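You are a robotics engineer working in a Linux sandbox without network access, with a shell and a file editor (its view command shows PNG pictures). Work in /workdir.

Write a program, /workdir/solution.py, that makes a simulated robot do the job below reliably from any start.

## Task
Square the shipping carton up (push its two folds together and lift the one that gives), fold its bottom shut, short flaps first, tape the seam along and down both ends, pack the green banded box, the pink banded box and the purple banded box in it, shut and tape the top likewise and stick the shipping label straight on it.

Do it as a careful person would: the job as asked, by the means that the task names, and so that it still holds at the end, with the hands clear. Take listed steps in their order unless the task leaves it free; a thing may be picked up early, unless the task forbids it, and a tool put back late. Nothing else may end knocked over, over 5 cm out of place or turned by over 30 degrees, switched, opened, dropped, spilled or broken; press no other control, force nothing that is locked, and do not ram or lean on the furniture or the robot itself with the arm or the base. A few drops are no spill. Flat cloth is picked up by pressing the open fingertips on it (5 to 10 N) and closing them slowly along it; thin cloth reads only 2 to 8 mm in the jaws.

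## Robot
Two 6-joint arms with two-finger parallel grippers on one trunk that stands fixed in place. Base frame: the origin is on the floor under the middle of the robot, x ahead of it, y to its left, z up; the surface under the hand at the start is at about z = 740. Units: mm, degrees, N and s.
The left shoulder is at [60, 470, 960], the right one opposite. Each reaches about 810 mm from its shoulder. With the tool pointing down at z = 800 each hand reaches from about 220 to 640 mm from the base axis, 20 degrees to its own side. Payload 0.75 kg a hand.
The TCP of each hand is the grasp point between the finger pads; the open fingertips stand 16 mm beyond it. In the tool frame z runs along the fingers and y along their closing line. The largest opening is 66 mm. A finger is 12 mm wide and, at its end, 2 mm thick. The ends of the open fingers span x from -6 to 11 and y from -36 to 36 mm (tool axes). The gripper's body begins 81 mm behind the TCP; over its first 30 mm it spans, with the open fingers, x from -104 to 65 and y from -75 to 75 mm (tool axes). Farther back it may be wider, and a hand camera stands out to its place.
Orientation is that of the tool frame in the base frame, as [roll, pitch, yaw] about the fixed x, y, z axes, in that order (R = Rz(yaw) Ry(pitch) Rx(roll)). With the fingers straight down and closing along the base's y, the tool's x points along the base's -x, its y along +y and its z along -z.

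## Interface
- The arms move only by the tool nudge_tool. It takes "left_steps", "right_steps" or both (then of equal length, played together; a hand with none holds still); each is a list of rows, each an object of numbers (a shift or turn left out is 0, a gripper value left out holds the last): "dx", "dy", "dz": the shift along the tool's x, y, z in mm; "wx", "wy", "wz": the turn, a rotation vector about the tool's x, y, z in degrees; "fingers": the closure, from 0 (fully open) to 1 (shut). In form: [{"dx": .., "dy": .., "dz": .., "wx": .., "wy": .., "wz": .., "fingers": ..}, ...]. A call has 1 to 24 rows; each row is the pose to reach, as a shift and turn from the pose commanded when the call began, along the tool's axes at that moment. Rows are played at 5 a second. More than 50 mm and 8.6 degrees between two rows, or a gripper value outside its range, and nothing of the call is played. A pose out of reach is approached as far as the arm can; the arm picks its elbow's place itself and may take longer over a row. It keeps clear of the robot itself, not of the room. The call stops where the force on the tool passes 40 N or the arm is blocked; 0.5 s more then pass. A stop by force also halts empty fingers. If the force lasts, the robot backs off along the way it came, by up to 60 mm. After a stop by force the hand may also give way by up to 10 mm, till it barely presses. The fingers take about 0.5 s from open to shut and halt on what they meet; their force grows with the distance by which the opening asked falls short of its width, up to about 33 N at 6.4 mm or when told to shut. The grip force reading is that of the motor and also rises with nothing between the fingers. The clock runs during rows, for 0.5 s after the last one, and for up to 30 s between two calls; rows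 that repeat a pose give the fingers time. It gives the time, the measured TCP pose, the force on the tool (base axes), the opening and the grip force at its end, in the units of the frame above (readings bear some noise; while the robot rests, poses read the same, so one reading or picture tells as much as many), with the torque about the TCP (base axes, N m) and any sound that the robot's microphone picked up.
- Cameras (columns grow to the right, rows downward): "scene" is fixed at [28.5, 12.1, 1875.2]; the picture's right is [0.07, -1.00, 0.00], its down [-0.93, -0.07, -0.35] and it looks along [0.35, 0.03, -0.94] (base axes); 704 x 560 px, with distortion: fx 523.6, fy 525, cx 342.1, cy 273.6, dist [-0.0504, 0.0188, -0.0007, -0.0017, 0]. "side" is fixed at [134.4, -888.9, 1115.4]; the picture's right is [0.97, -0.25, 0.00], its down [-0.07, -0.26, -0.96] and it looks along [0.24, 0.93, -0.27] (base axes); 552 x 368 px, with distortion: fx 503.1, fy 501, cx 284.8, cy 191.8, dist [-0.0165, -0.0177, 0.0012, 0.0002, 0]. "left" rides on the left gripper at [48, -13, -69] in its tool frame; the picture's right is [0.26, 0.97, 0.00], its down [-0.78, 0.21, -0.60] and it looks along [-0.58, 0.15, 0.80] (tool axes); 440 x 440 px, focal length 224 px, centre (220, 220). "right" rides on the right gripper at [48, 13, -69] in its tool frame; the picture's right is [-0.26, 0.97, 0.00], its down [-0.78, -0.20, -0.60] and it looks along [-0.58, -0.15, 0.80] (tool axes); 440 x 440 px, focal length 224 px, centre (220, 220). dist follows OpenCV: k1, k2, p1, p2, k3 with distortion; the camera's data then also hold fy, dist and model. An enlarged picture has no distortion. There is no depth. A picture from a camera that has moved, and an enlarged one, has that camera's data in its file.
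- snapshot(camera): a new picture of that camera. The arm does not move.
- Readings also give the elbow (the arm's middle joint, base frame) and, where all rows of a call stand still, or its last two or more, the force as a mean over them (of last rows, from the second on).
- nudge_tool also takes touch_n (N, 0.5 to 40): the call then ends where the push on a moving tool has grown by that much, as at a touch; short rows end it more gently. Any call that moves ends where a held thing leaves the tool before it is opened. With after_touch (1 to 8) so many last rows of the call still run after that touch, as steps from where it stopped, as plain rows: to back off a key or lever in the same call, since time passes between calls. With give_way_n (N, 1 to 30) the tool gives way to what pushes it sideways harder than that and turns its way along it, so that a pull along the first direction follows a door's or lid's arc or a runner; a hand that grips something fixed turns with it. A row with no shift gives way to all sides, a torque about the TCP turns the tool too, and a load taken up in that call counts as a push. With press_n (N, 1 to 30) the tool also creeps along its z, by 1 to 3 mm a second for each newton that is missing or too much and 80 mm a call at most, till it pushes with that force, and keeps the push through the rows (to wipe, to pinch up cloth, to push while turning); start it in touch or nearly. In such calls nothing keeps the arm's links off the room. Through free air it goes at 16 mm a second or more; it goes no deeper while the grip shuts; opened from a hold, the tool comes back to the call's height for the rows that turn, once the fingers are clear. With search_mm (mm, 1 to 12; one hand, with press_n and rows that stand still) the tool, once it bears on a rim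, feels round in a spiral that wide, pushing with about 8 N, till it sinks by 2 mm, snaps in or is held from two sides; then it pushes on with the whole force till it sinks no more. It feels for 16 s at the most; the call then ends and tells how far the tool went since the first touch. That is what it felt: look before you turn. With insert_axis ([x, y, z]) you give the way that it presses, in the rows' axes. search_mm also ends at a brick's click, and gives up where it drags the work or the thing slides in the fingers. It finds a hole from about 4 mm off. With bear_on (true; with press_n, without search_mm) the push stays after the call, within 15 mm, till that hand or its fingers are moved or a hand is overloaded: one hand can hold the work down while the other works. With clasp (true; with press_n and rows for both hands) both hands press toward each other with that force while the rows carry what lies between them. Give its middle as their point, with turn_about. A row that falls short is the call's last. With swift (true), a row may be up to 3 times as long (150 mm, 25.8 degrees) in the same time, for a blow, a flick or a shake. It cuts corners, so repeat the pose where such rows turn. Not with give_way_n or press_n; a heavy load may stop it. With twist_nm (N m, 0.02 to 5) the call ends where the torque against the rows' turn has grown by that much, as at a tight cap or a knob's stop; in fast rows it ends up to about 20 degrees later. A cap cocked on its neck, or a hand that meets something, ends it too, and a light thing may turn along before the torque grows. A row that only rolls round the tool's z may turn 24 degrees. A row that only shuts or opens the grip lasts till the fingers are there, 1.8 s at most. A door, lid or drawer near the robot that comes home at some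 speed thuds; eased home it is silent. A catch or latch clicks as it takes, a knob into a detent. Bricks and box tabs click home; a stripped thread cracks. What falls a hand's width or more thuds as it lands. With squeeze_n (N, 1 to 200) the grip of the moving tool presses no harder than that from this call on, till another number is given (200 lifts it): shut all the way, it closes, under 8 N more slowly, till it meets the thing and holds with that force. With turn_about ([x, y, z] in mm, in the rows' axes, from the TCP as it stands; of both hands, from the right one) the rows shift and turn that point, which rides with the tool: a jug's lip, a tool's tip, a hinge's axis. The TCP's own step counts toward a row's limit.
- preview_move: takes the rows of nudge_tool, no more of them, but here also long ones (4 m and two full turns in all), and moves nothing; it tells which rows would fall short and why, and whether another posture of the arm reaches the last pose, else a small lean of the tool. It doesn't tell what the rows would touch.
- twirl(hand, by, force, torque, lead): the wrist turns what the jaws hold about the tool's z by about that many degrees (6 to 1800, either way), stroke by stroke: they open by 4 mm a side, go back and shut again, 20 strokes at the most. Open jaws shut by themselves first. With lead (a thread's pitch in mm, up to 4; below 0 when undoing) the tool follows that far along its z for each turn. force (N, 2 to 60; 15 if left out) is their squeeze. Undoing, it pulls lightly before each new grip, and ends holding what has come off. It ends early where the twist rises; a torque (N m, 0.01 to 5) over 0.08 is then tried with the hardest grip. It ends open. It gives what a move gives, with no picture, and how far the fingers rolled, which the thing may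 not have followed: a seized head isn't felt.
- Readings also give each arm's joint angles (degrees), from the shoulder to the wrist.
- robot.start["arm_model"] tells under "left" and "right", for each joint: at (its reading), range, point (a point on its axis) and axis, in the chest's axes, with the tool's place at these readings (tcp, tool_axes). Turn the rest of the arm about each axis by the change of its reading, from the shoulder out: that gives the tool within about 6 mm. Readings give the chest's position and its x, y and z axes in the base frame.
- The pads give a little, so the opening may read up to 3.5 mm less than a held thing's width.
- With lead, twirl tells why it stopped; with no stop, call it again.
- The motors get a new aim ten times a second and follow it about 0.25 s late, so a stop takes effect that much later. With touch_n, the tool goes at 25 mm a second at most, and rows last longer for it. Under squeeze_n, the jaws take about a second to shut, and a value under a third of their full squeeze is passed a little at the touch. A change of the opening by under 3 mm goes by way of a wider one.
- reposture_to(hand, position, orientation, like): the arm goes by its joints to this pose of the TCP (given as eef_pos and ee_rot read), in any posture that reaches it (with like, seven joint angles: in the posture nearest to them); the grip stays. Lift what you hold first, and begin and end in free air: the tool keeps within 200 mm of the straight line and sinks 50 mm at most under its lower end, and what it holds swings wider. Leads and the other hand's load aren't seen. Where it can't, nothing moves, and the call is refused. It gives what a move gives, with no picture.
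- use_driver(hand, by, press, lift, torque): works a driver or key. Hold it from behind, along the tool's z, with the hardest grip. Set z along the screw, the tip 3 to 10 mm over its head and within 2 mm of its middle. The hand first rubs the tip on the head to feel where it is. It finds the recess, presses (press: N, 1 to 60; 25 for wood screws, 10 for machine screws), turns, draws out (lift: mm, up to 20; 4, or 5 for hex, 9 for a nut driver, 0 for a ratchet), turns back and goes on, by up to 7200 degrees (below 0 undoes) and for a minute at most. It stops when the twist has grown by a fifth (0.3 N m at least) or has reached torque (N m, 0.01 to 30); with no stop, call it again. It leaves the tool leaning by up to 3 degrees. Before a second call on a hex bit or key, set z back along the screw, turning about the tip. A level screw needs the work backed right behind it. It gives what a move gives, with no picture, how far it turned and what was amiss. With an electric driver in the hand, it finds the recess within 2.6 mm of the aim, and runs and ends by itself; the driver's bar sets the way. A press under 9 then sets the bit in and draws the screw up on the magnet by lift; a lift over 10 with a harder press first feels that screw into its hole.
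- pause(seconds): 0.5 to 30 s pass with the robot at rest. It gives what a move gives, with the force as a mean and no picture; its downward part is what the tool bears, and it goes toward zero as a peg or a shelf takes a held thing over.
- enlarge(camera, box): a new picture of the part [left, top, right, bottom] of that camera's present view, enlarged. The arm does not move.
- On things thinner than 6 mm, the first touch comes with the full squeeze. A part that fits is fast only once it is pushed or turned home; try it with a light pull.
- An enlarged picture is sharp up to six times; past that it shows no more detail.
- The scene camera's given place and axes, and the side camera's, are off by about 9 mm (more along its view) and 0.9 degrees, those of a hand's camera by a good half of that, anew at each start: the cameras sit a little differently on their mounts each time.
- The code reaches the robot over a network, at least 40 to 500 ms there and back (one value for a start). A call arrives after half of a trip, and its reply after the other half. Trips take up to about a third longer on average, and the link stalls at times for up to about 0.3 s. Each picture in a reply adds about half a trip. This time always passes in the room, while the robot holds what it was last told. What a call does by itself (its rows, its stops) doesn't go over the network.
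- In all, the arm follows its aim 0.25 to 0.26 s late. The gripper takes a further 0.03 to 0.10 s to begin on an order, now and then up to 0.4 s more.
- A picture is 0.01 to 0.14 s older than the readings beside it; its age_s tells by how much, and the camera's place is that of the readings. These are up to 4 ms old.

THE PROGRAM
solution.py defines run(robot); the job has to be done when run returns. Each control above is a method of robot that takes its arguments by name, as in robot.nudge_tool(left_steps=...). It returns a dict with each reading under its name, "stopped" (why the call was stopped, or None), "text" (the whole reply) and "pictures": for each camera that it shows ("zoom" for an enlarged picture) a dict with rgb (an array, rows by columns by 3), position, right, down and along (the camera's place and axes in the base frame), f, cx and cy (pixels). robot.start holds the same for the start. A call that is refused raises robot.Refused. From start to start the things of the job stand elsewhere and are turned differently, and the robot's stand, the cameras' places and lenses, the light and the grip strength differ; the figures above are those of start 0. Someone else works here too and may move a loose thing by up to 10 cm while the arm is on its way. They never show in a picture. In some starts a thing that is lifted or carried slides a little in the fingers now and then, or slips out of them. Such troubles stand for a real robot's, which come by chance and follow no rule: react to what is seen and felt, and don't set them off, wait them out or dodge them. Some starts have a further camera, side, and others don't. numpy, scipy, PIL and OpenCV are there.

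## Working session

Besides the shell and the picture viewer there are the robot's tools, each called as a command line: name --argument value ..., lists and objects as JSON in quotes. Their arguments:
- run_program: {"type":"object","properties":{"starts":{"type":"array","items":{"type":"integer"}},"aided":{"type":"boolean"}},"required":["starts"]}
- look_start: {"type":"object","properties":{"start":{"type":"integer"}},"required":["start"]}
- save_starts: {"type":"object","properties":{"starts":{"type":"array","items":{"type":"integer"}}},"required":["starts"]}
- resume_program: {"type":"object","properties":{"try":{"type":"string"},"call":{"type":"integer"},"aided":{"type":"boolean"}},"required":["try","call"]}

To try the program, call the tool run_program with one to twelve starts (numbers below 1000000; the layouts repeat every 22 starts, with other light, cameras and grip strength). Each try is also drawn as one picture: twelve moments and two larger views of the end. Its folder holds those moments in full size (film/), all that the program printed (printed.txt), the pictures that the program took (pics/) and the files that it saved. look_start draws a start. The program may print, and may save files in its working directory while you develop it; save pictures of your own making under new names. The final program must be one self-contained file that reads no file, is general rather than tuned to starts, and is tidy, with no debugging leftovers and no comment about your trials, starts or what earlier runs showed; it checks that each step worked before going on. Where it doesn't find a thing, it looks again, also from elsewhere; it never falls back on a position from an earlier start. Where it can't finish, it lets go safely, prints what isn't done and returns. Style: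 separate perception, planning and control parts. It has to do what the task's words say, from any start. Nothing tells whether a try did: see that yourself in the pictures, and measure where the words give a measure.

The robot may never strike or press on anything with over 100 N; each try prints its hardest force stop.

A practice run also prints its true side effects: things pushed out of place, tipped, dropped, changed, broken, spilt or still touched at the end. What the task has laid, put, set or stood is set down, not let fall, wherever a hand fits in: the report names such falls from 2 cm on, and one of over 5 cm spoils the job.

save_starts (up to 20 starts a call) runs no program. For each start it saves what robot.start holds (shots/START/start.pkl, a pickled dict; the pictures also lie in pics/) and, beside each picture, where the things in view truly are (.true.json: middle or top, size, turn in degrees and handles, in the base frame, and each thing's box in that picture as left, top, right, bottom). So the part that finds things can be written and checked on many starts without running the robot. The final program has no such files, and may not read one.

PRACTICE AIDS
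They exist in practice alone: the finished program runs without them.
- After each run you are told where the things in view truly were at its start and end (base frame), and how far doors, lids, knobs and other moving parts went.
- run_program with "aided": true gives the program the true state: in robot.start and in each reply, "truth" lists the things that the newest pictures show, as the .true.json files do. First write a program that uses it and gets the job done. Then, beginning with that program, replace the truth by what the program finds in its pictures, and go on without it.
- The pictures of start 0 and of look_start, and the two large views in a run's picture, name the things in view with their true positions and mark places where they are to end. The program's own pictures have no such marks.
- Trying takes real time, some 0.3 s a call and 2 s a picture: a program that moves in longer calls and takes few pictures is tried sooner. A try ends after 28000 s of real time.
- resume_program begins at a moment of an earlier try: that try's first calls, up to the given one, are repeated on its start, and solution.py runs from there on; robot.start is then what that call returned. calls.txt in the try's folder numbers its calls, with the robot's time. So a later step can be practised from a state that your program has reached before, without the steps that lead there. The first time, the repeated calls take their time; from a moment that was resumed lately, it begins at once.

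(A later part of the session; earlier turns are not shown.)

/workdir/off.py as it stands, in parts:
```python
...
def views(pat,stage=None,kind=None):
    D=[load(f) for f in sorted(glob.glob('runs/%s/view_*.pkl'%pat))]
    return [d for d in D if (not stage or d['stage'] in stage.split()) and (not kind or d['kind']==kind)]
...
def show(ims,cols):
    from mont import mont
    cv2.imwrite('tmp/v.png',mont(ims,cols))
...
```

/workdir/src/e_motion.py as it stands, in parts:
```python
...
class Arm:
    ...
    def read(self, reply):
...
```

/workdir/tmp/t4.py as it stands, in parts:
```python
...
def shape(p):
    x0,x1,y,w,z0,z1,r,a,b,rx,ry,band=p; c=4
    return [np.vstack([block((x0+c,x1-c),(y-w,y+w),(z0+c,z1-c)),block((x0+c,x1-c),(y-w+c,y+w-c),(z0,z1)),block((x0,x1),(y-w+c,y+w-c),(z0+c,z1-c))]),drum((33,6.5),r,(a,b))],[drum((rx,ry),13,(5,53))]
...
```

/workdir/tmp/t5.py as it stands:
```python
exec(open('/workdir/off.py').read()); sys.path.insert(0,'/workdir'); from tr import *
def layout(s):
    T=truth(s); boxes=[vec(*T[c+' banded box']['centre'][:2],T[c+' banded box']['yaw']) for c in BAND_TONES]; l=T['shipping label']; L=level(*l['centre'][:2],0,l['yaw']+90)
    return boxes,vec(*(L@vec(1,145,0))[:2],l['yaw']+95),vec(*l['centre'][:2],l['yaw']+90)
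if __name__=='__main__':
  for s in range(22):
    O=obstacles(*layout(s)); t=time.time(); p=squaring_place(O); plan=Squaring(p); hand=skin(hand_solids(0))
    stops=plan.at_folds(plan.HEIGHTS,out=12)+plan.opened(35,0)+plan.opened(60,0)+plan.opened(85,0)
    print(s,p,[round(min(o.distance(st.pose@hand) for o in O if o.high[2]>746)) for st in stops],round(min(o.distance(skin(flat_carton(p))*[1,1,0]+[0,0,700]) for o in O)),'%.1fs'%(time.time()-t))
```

```bash
cd /workdir; cat mk.sh lg.sh off.py sub.py dry.py
```

```text
#!/bin/bash
# mk.sh "exp files" ["stages"] [run-dir-glob stage]... : several checkpoints may be embedded
cd /workdir; cat src/[a-y]_*.py exp/dbg.py $(for e in $1; do echo exp/$e.py; done) > solution.py
[ -n "$2" ] && echo "STAGES='$2'" >> solution.py
echo "RESUME=[]" >> solution.py; shift; shift
while [ -n "$1" ]; do for f in $(ls runs/$1*/ck_$2.txt); do echo "RESUME+=['$(cut -d' ' -f2 $f)']" >> solution.py; echo resume $(dirname $f) call $(cut -d' ' -f1 $f); done; shift; shift; done
python3 lint.py solution.py
#!/bin/bash
# lg.sh run-glob [from-pattern] [to-pattern] [all] : key lines (or all) of runs' logs
for d in runs/$1; do echo "-- $d"; sed -n "/${2:-====}/,/${3:-XXXX}/p" $d/log.txt | grep "${4:->>}" | sed 's/^>> *//; s/ q .*//; s/ w6[56]\..//; s/np.float64//g; s/\(\.[0-9]\)[0-9]\{3,\}/\1/g; s/  */ /g' | cut -c1-170; done
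# offline access to the views saved by runs
import glob,os,sys
os.chdir('/workdir')
exec(''.join(open(f).read() for f in sorted(glob.glob('/workdir/src/[a-y]_*.py')))+open('/workdir/exp/dbg.py').read())
log=print
def load(f):
    d=pickle.load(open(f,'rb')); d['pic']['rgb']=cv2.imdecode(d['pic']['rgb'],1); v=View(d['pic'],Pose(*d['cam'])); v.hidden=cv2.imdecode(d['hidden'],0); d['view']=v; d['name']=f.split('/')[-2][:3]+'_'+f.split('/')[-2][9:]+'#'+f[-7:-4]; return d
def views(pat,stage=None,kind=None):
    D=[load(f) for f in sorted(glob.glob('runs/%s/view_*.pkl'%pat))]
    return [d for d in D if (not stage or d['stage'] in stage.split()) and (not kind or d['kind']==kind)]
def draw(d,solids=None,h=360,text=''):
    v=d['view']; im=d['pic']['rgb'][...,::-1].copy(); im[v.hidden>0]=im[v.hidden>0]//2+np.uint8([60,0,0]); s=h/im.shape[0]; im=cv2.resize(im,None,fx=s,fy=s,interpolation=cv2.INTER_AREA if s<1 else cv2.INTER_CUBIC)
    if solids:
        o=Outline(v,solids)
        for u in v.project(o.points(np.vstack(solids))): cv2.circle(im,tuple((((u+.5)*s-.5)*8).clip(-1e5,1e5).round().astype(int).tolist()),7,(0,255,255),-1,16,3)
    cv2.putText(im,d['name']+' '+text,(3,14),0,.45,(255,255,0)); return im
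def show(ims,cols):
    from mont import mont
    cv2.imwrite('tmp/v.png',mont(ims,cols))
def shots_of(pat):
    D=views(pat,'calibrate'); sc=[d for d in D if d['kind']=='scene'][-1]; H=[d for d in D if d['kind']=='hand']
    return sc,H,[HandShot(d['args'][0],d['view'],d['arms'][d['args'][0]][0],Pose(*d['mounts'][d['args'][0]])) for d in H]
def sub(f,a,b,n=1):
    f='/workdir/src/'+[x for x in __import__('os').listdir('/workdir/src') if x.startswith(f)][0] if len(f)==1 else f
    s=open(f).read(); assert s.count(a)>=1,(f,a); assert n==0 or s.count(a)==1,('many',a); open(f,'w').write(s.replace(a,b))
# offline reach / clearance check of the whole job for the 22 layouts:  python3 dry.py [layouts] 
exec(open('/workdir/tmp/t5.py').read().split("if __name__")[0])
from scipy.spatial import cKDTree
log=lambda *a:None
def dense(solids,n=3):
    o=[]
    for s in solids:
        for t in np.linspace(0,.5,n): o.append((s[:,None]*t+s[None]*(1-t)).reshape(-1,3))
    return np.unique((np.vstack(o)/4).round(),axis=0)*4 if False else np.unique(np.vstack(o).round(),axis=0)
HS={}
def hand_pts(w):
    w=round(w/6)*6
    if w not in HS: HS[w]=dense(hand_solids(w),2)
    return HS[w]
def boxdist(P,c):
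    o=c[0]; A=np.array([c[4]-o,c[2]-o,c[1]-o]); L=np.linalg.norm(A,axis=1); l=(P-o)@(A/L[:,None]).T; b=np.maximum(-l,l-L)
    return (np.linalg.norm(np.maximum(b,0),axis=1)+np.minimum(b.max(1),0)).min()
class Fake:
    Refused=Exception
    def __init__(s,st): s.start=st
def dry(s,stages):
    st=start(s); T=truth(s); T2={k.replace('shipping ','').replace('carton ',''):v for k,v in T.items()}; K,_=true_box(T2); b,g,l=layout(s)
    if 'red tape gun' in T: g=vec(*T['red tape gun']['centre'][:2],T['red tape gun']['yaw'])
    job=Job(Fake(st)); m=job.motion; job.place=vec(*K.p[:2],heading(K.R[:,0]),2); job.boxes=dict(zip(BAND_TONES,b)); job.gun,job.label=g,l
    there=dict(job.boxes); worst={}; held=[None]; n=[0]
    def note(k,v,lim):
        k=(NOW[0],k)
        if v<lim and v<worst.get(k,(1e9,))[0]: worst[k]=(v,sys._getframe(2).f_back and line())
    def line():
        f=sys._getframe()
        while f and not (f.f_locals.get('self') is job and f.f_code.co_name not in('rest','close_on','home_in')): f=f.f_back
        return SRC[f.f_lineno-1].strip()[:60] if f else ''
    def play(rows,free):
        plans={h:m.arms[h].commands(r,free) for h,r in rows.items()}; n[0]+=1
        O=obstacles(there.values(),g,l)
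        if held[0]=='gun' or NOW[0].startswith(('take_gun','put_gun')): O=O[:2*len(there)]+O[-2:]
        C=job.carton.model(job.place) if free else []
        for k in range(len(next(iter(rows.values())))):
            for h in rows:
                a=m.arms[h]; q=plans[h][k][0]; a.angles=q.copy(); a.goal_angles=q; a.aim=rows[h][k]; a.way=plans[h][k][1]
                if a.aim.fingers is not None: a.width=66*(1-a.aim.fingers)
                note(h[0]+' margin',joint_margin(q),5); note(h[0]+' q5',abs(q[4]),13); note(h[0]+' slack',606-np.linalg.norm(arm_points(h,q)[1]-SHOULDER[h]),25)
            P={h:m.arms[h].pose@hand_pts(m.arms[h].width) for h in HANDS}
            F={}
            for h in HANDS:
                e,w,R=arm_points(h,m.arms[h].angles); F[h]=np.vstack([np.linspace(e,w,8),np.linspace(w,w+90*R[:,2],3)])
            note('hands',cKDTree(P['left']).query(P['right'])[0].min(),12)
            note('arms',min(cKDTree(np.vstack([P[h],F[h]])).query(F[o])[0].min() for h,o in(HANDS,HANDS[::-1])),75)
            for h in rows:
                Q=P[h]
                if held[0]=='gun' and h=='right' and job.gun_grip is not None:
                    G=m.right.pose@job.gun_grip.inverse(); Gp=G@np.vstack([dense(GUN_SOLIDS[:1],2),GUN_SOLIDS[1],drum(ROLLER,13,(4,54))]); Q=np.vstack([Q,Gp]) if free else Q
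                    note('gun-left',cKDTree(P['left']).query(Gp)[0].min(),10)
                if held[0] in BAND_TONES and h=='left' and free: Q=np.vstack([Q,m.left.pose@held[1]@dense([block((-73,73),(-28,28),(0,108))],3)])
                for i,o in enumerate(O): note(h[0]+' obst%d'%(i-len(O)),min(o.distance(Q),o.distance(F[h])-35),5 if o.high[2]>746 else 0)
                if len(C): note(h[0]+' carton',min(min(boxdist(Q,c),boxdist(F[h],c)-35) for c in C),6)
                note(h[0]+' wall',620-Q[:,1].max(),0); note(h[0]+' table',Q[:,2].min()-TABLE,-1)
            if NOW[0]=='lay_out' and not free and m.left.tip[2]<755:
                d=m.left.tip-m.right.tip; fp=level(*(m.left.tip+m.right.tip)[:2]/2,745,heading(d))@np.vstack([block(np.linspace(-204,204,25),(-149,149),(0,)),block((-204,204),np.linspace(-149,149,21),(0,))])
                for i,o in enumerate(O[:-1]): note('drag obst%d'%(i-len(O)),o.distance(fp*[1,1,0]),2)
        return True
    m.play=play; m.settle=lambda *a:None; m.wait=lambda s:None
    def grip(h,f):
        a=m.arms[h]; a.width=66*(1-f); held[0]=None
        if f==1 and 'gun' in NOW[0]: a.width=22; held[0]='gun'
        if f==1 and 'pack' in NOW[0]: a.width=54; held[:]=[cur[0],BOX_GRIP.inverse()]
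        return a.width
    m.grip=grip; cur=[None]; pb=job.pack_box
    def pack_box(c,slot): cur[0]=c; del there[c]; pb(c,slot)
    job.pack_box=pack_box
    def find():
        if job.place[3]>80: job.place[3]=90
        return job.carton.pose(job.place)
    job.find_carton=find; job.eyes.hand=job.eyes.scene=lambda *a:None
    def home(h,num,vp,find): m.travel(**{h:vp(num)}); return num
    job.home_in=home; rf=job.raise_fold
    def raise_fold(plan,w): m.together([plan.at_folds(w,9),plan.at_folds(w,0),plan.at_folds(w,0,12,70)],step=10,free=False); return 'open'
    job.raise_fold=raise_fold; NOW[0]='start'; m.travel(0,**REST); m.travel(0,**TUCKED); m.travel(0,**REST)
    for f in stages:
        NOW[0]=f
        try: getattr(job,f.rstrip('23'))()
        except Trouble as e: worst[(f,'TROUBLE '+str(e))]=(0,''); break
    return worst
SRC=''.join(open(f).read() for f in sorted(glob.glob('/workdir/src/[a-y]_*.py'))).split('\n')
def one(s): return dry(s,ALL.split()[2:int(os.environ.get('N',99))])
if __name__=='__main__':
    import multiprocessing as mp
    L=[int(a) for a in sys.argv[1:]] or range(22); A={}
    for s,w in zip(L,mp.Pool(2).map(one,L)):
        for k,v in w.items(): A.setdefault(k,[]).append((round(v[0]),s,v[1]))
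    order=['start']+ALL.split()
    for k in sorted(A,key=lambda k:(order.index(k[0]),k[1])): v=sorted(A[k]); print(*k,'n%d'%len(v),' '.join('%d@%d'%x[:2] for x in v[:4]),'|',v[0][2])
```

```bash
cd /workdir && sed -n '/==== flip/,/==== pack/p' runs/058_start14/log.txt | cut -c1-150 | tail -32; sed -n '/==== tape/,/==== put_gun/p' runs/058_start14/log.txt | cut -c1-130 | sed 's/ q .*//' | tail -52; cat old/exp/s7.py | tail -32 | cut -c1-220
```

```text
>>     K [360.4  42.5 933.4] roll 94 th 88 tips [124.5   2.8  19.7] [-125.3    3.    20.3]
  #222 t482 l tip 371 178 939 err 1.5 -0.7 -3.6 r1.3 F -1 8 -9 w36.0 q 14 24 122 91 82 -71
  #222 t482 r tip 382 -70 939 err 1.9 -3.1 -4.1 r0.7 F 0 -11 -7 w36.0 q 26 32 105 98 77 -65
>>     K [359.3  52.9 928.1] roll 71 th 88 tips [124.2   0.3  19.5] [-126.6    1.1   20.9]
  #224 t484 l tip 369 190 943 err 2.9 0.7 -5.8 r1.8 F 1 9 -8 w36.1 q 13 21 114 75 80 -82
  #224 t484 r tip 377 -59 943 err 0.8 -0.9 -3.5 r0.5 F -2 -11 -6 w36.0 q 28 31 96 83 74 -75
>>     K [360.2  65.5 926.5] roll 46 th 88 tips [125.   -1.3  18.2] [-125.5   -1.6   20.4]
  #226 t486 l tip 365 203 927 err 5.2 1.7 -1.9 r1.2 F 12 7 -5 w36.1 q 14 15 116 66 71 -95
  #226 t486 r tip 370 -46 927 err -1.5 -0.6 -4.3 r0.4 F 10 -3 -5 w36.0 q 33 26 98 73 62 -84
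>>     K [359.6  79.2 908.8] roll 25 th 88 tips [125.6  -2.5  17. ] [-125.6   -2.3   18.8]
  #228 t488 l tip 362 214 873 err 5.1 3.1 -2.2 r1.7 F 10 8 -7 w36.1 q 17 14 123 63 55 -109
  #228 t488 r tip 363 -35 873 err 4.1 0.0 2.9 r1.0 F -2 -12 2 w36.0 q 39 26 101 67 45 -92
>>     K [361.6  90.8 857.2] roll 9 th 88 tips [125.7  -2.9  15.7] [-126.3   -3.3   17.9]
  #230 t490 l tip 360 219 838 err 1.8 0.8 -1.4 r0.7 F 10 5 -5 w36.0 q 23 13 125 54 41 -106
  #230 t490 r tip 360 -29 838 err 3.1 -1.8 -0.1 r0.5 F -7 -18 2 w36.1 q 45 28 99 46 36 -76
>>     K [352.7  94.1 806.3] roll -0 th 88 tips [126.4  -3.5  30.4] [-124.9  -15.8   31.5]
  #232 t492 l tip 360 220 815 err 3.7 0.6 3.5 r0.6 F 2 10 6 w36.0 q 23 16 126 58 39 -112
  #232 t492 r tip 360 -29 815 err 3.6 -2.1 0.2 r0.7 F 3 -8 4 w36.1 q 45 31 99 50 34 -80
>>     K [353.4  94.  806.3] roll 0 th 88 tips [126.5  -4.4  12.4] [-125.   -16.     9.2]
  #234 t493 l tip 360 220 815 err 2.5 1.2 0.7 r0.5 F 2 0 3 w36.0 q 23 16 127 58 38 -112
  #234 t493 r tip 360 -29 815 err 0.9 -2.0 -2.1 r0.3 F 1 1 2 w36.1 q 46 31 100 50 34 -80
>>     K [353.4  94.  806.3] roll 0 th 88 tips [127.   -3.2   9.7] [-125.   -13.2    6.9]
  #236 t495 l tip 360 244 818 err -0.5 0.1 -1.8 r0.4 F 7 -4 -7 w36.0 q 19 15 128 57 41 -114
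  #236 t495 r tip 360 -54 818 err 0.4 -2.4 -4.3 r0.4 F 8 9 -6 w36.1 q 43 28 104 52 34 -84
>>     K [353.4  94.  806.3] roll 0 th 88 tips [150.7   0.8  10.2] [-150.4  -14.     7.6]
  #238 t496 l tip 360 264 948 err -0.8 1.1 -3.7 r0.8 F 1 -1 -6 w36.0 q 15 -3 121 40 60 -92
  #238 t496 r tip 360 -74 948 err 2.5 -2.2 -3.4 r0.9 F 0 0 -7 w36.1 q 41 13 100 37 50 -65
  #239 t498 l tip 330 299 1045 err -0.2 0.2 0.8 r0.5 F 1 -1 -6 w36.0 q 22 -19 113 16 73 -40
  #239 t498 r tip 343 -257 1057 err 3.0 -5.0 1.5 r0.5 F 8 5 3 w36.1 q 26 -15 107 18 72 -36
  #240 t499 l tip 320 320 1080 err -0.3 0.1 1.9 r0.4 F 1 0 -4 w36.0 q 25 -25 110 8 77 -23
  #240 t499 r tip 320 -320 1080 err -1.7 -1.9 0.9 r0.4 F 6 4 4 w36.1 q 22 -25 110 11 78 -26
>> ==== pack #240 t499
>> ==== tape #142 t326
>>     #143 true [350.5 -25.7 888.1] az 148.1 up [   0    0 -100] th 88 baB=53 frB=53 leB=96 riB=92 frT=2
>>     seen [357.2 -24.6 148.1  92.3] 1.00 0.82
  #144 t330 r tip 554 -199 1137 err -0.1 -4.9 1.0 r0.3 F 3 0 -10 w21.8
  #145 t333 l tip 336 -11 1052 err -0.1 1.5 -5.6 r1.1 F -4 11 -3 w65.9
  #146 t334 l tip 336 -11 1052 err 0.9 -1.2 -0.4 r0.2 F 0 -2 -2 w65.9
  #147 t338 l tip 336 -11 960 err 2.8 4.1 -0.6 r0.6 F -1 -1 17 w65.2
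  #148 t339 l tip 336 -11 957 err 3.0 4.5 2.3 r0.6 F 1 -3 28 w65.2
  #149 t340 l tip 336 -11 959 err 4.2 6.6 -0.2 r1.2 F 0 2 16 w65.2
  #150 t343 r tip 568 -137 1058 err -1.0 0.8 5.3 r0.9 F 0 1 0 w21.8
  #151 t344 r tip 568 -137 1058 err -0.2 0.4 4.5 r0.6 F -15 -5 -8 w21.8
  #152 t345 r tip 568 -137 1058 err 1.6 0.6 2.3 r0.6 F 3 -1 0 w21.8
  #153 t346 r tip 568 -137 1058 err 0.5 1.1 0.5 r0.6 F 1 0 -2 w21.8
  #154 t347 r tip 548 -124 1062 err -2.5 3.8 6.0 r1.7 F 21 2 -3 w22.1
     !! ['heard: rip']
  #155 t350 r tip 548 -124 1108 err -5.0 5.6 1.3 r2.0 F 6 -2 -12 w22.2
     !! ['heard: rip']
  #156 t355 r tip 508 -99 1145 err 1.3 -0.4 6.7 r1.3 F 18 8 1 w22.0
  #157 t356 r tip 508 -99 1136 err 1.3 -2.7 2.5 r1.3 F 14 7 5 w22.0
     !! ['heard: rip']
  #158 t357 r tip 508 -99 1137 err 0.5 -2.1 1.3 r1.5 F 11 5 1 w21.9
>> top 2.0287430636398085 lid 80.07629628562847
  #159 t360 r tip 450 -63 1142 err -0.6 -1.5 1.4 r1.7 F 12 8 3 w21.9
     !! ['heard: rip']
  #160 t366 l tip 362 41 989 err 6.1 2.7 1.6 r0.8 F -6 5 -1 w0.1
  #161 t368 l tip 362 41 960 err 7.2 4.8 1.2 r1.5 F 4 -2 26 w0.1
  #162 t369 l tip 362 41 961 err 6.5 5.3 0.1 r1.4 F -3 2 16 w0.1
  #163 t375 r tip 351 -2 1147 err -3.8 -1.6 2.0 r0.9 F -5 -10 -5 w21.9
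     !! ['heard: rip, rip, rip']
  #164 t376 r tip 335 9 1148 err -3.0 -0.1 0.7 r1.0 F -3 -10 -8 w21.9
  #165 t377 r tip 335 9 1148 err -2.9 -0.1 0.7 r1.1 F -2 -9 -6 w21.9
  #166 t382 r tip 237 69 1132 err -2.9 -0.8 5.0 r1.4 F 1 -12 -4 w21.9
     !! ['heard: rip, rip, rip']
  #167 t385 r tip 196 95 1126 err -6.5 1.4 3.6 r2.7 F 2 -9 -3 w21.9
     !! ['heard: rip']
  #168 t390 r tip 134 133 1068 err -6.5 3.0 12.4 r2.3 F -1 1 1 w21.9
  #169 t391 r tip 134 133 1068 err -6.7 3.0 8.9 r2.0 F -6 17 -2 w21.9
  #170 t392 r tip 134 133 1068 err -6.8 2.7 6.8 r1.9 F -4 15 -4 w21.9
  #171 t393 r tip 134 133 1068 err -6.7 2.6 7.2 r1.4 F -1 9 -4 w21.9
  #172 t394 r tip 142 129 1068 err -2.0 2.1 6.6 r2.6 F -7 18 -4 w22.0
     !! ['heard: rip']
  #173 t397 r tip 142 129 1013 err -12.7 4.6 26.7 r10.5 F -9 9 10 w22.0
>> lid 80.57119242619376 heard rr| rrrrrrrrr| r|
  #174 t402 r tip 171 111 1178 err -5.6 0.2 2.2 r1.5 F 0 2 -10 w22.0
  #175 t405 r tip 445 -60 1185 err 0.4 -4.2 3.0 r1.4 F -11 -8 -12 w22.0
     !! ['heard: snap']
  #176 t408 l tip 362 41 1028 err 6.4 3.6 -5.1 r0.7 F 1 -2 -6 w0.1
  #177 t410 l tip 320 320 1080 err -1.7 0.1 2.0 r0.7 F 7 -4 4 w0.1
  #178 t413 r tip 564 -182 1177 err -1.5 -2.3 4.9 r0.5 F -16 -4 -13 w22.0
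>> ==== put_gun_back #178 t413
    c=vec(4.5,finger*(w/2+1) if w else 0,TIP); lift=np.abs(R.T@n)@vec(6.5,1 if w else 2,0)
    return Stop(K@Pose(p+n*lift-R@c,R),1-w/66,push=-K.R@n*P,at=c)
def flap(out,f,s,side,gap=0):
    half,h=(121.75,60.7) if out[0] else (84.25,64.5)
    o=vec(*out,0); n=o*cos(f)+Z*sin(f)
    return o*half+Z*h+s*(Z*cos(f)-o*sin(f))+n*(1.75+gap)+side*np.cross(Z,o),n
def lid(r,m,S):
    K,th=truth_box(r); K=upright(K); x=K.R@X; y=K.R@Y
    def L(f,P=0,gap=0,rho=0,w=66,Q=0):
        s=touch(K,*flap((1,0),f,np.interp(f,[30,90],[46,36]),42,gap),aim(180,30,-rho),P,w,1); s.push=s.push-y*Q; return s
    def R(f,P=0,gap=0): return touch(K,*flap((-1,0),f,46,25,gap),aim(0,30),P)
    def near(f,P=0,gap=0): return touch(K,*flap((0,1),f,64,35,gap),aim(-50,62),P)
    def far(f,P=0,gap=0,s=64): return touch(K,*flap((0,-1),f,s,45,gap),aim(165,35),P)
    l,rr=L(0,0,35),R(0,0,35)
    both(m,[(Stop(l.pose.shifted(Z*60+x*30),0),Stop(rr.pose.shifted(Z*60),1)),(l,rr)]); m.settle(HANDS,2)
    both(m,[(L(f,3),R(f,3)) for f in (0,15,30,45,60)]+[(L(f,P),R(f,P)) for f,P in ((75,4),(96,8),(98,13))],step=8,free=False); truth_box(r)
    for rho,w,Q in ((48,66,0),(62,54,5),(68,44,5),(70,34,4)):
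        m.move(left=L(98,13,0,rho,w,Q),step=6,turn=5,free=False); truth_box(r)
    n=near(45,0,25)
    m.move(right=[R(94,0,3),Stop(R(94,0,30).pose.shifted(-x*90)),K@tip_at([-160,60,140],aim(0,62)),Stop(n.pose.shifted(-x*70)),n],step=20,free=False); truth_box(r)
    m.move(right=near(58,4),step=6,free=False); truth_box(r)
    g=L(96,0,2,70,60)
    m.move(left=[L(98,3,0,70,50),g,Stop(g.pose.shifted(-g.pose.R[:,2]*45)),Stop(g.pose.shifted(-g.pose.R[:,2]*45+x*60))],step=8,free=False); truth_box(r)
    m.move(right=[near(f,4.5) for f in (65,75,90)]+[near(90,12)],step=8,free=False); truth_box(r)
    n=far(0,0,25)
    m.move(left=[Stop(n.pose.shifted(x*150),1),n]); m.settle(['left'],2)
    m.move(left=[far(f,4.5) for f in range(0,91,15)],step=8,free=False); truth_box(r)
    r.pause(seconds=10)
    both(m,[(far(f,1),near(f,1)) for f in (80,60)]+[(far(45),near(45)),(far(45,0,30),near(45,0,30))],step=10,free=False); truth_box(r)
    m.move(left=m.left.goal.shifted(K.R@X*150+Z*20),right=[K@tip_at([-200,60,140],aim(0,62))])
def over(r,m,S): carry(r,m,Pose([355,-25,0],rot_z(148)))
STAGES=[square,stand,shorts,creep,longs,shift,fetch,tape,tape2,putback,back,flip,pack,lid,over]
```

```bash
cd /workdir && cat > tmp/a.py <<'E'
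exec(open('/workdir/off.py').read())
D=views('058*','back flip','scene')
ims=[]
for d in D[::2]:
    im=d['pic']['rgb'][...,::-1]; h,w=im.shape[:2]; ims.append(cv2.resize(im[h//6:-h//6,w//6:-w//6],(520,520),interpolation=cv2.INTER_CUBIC))
show(ims,2)
E
python3 tmp/a.py; ls runs/058_start14/film | head -20; cat old/exp/s5.py | cut -c1-200 | head -40
```

```text
00_0s.png
01_34s.png
02_61s.png
03_90s.png
04_115s.png
05_161s.png
06_192s.png
07_275s.png
08_344s.png
09_437s.png
10_544s.png
11_638s.png
def tape2(r,m,S):
    K,P,look=tools(r,m,S); l=56
    m.move(right=[P(120,80,45,(0,-1)),P(138,78,52),P(143,60,l),P(141,44,l)],step=5,turn=4,free=False); look('free')
    m.move(right=P(136.5,42,l,(-5,0)),step=4,free=False); look('press')
    for z in (28,14,0,-12):
        m.move(right=P(136.5,z,l,(-5,0)),step=5,free=False); look(z)
    for l in (50,45,40):
        m.move(right=P(136.5+max(0,49-l)*.5,-12,l,(-5,0)),step=6,turn=2,free=False); look(l)
    m.move(right=P(160,0,45),step=6,turn=4,free=False); look('off')
    for z in (30,60,90,120):
        m.move(right=P(170,z,30),step=10,turn=4,free=False); look(z)
    m.move(right=P(-60,120,0),step=30,turn=6)
    m.move(left=[Stop(m.left.goal),Stop(m.left.goal.shifted(Z*60),0),K@tip_at([200,-40,100],aim(160,35))]); r.snapshot(camera='left'); r.zoom('left',K@vec(123,0,30),90); r.zoom('side',K@vec(-123,0,40)
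STAGES=[square,stand,shorts,creep,longs,shift,fetch,tape,tape2]
```

View /workdir/tmp/v.png

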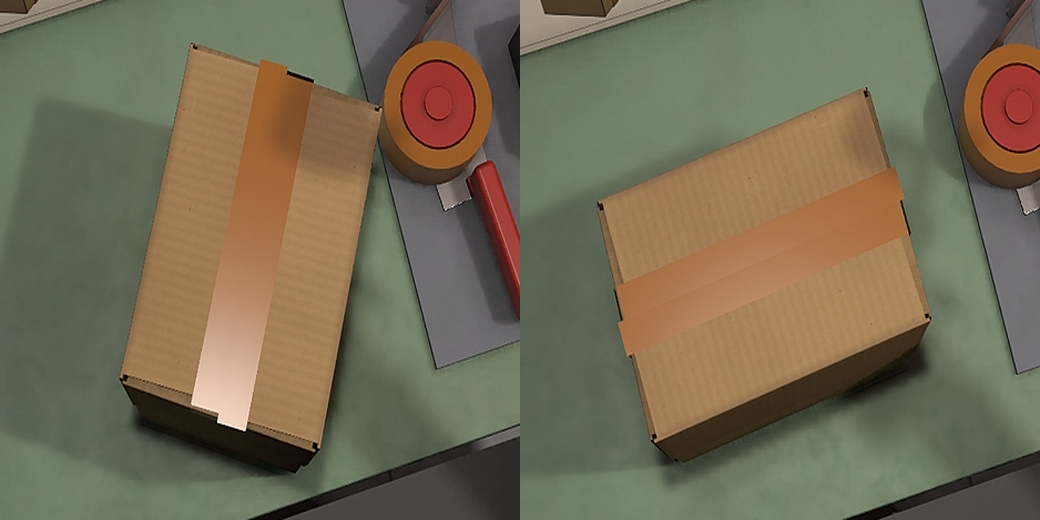

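```bash
cd /workdir && grep -h -o "heard: [a-z, ]*" runs/*/log.txt | sort | uniq -c | sort -rn | head -20; grep -n "def \|^class" tmp/t5.py; cat tr.py; cat lint.py | head -20
```

```text
     85 heard: rip
     17 heard: rip, rip
     14 heard: snap
      9 heard: snap, rip
      7 heard: rip, rip, rip
      1 heard: thud
      1 heard: rip, rip, rip, rip
2:def layout(s):
import json,pickle
def truth(s):
    T={}
    for c in ['scene','side','left','right']:
        try:
            for t in json.load(open(f'/workdir/shots/{s}/pics/000_{c}.true.json'))['things']: T[t['name']]=t
        except Exception as e: pass
    return T
def start(s): return pickle.load(open(f'/workdir/shots/{s}/start.pkl','rb'))
import sys,symtable,builtins
src=open(sys.argv[1]).read(); t=symtable.symtable(src,'s','exec')
G={s.get_name() for s in t.get_symbols() if s.is_assigned() or s.is_imported() or s.is_namespace()}|set(dir(builtins))
def walk(t):
    for s in t.get_symbols():
        if s.is_global() and s.is_referenced() and s.get_name() not in G: print('UNDEFINED',s.get_name(),'in',t.get_name())
    for c in t.get_children(): walk(c)
walk(t)
```

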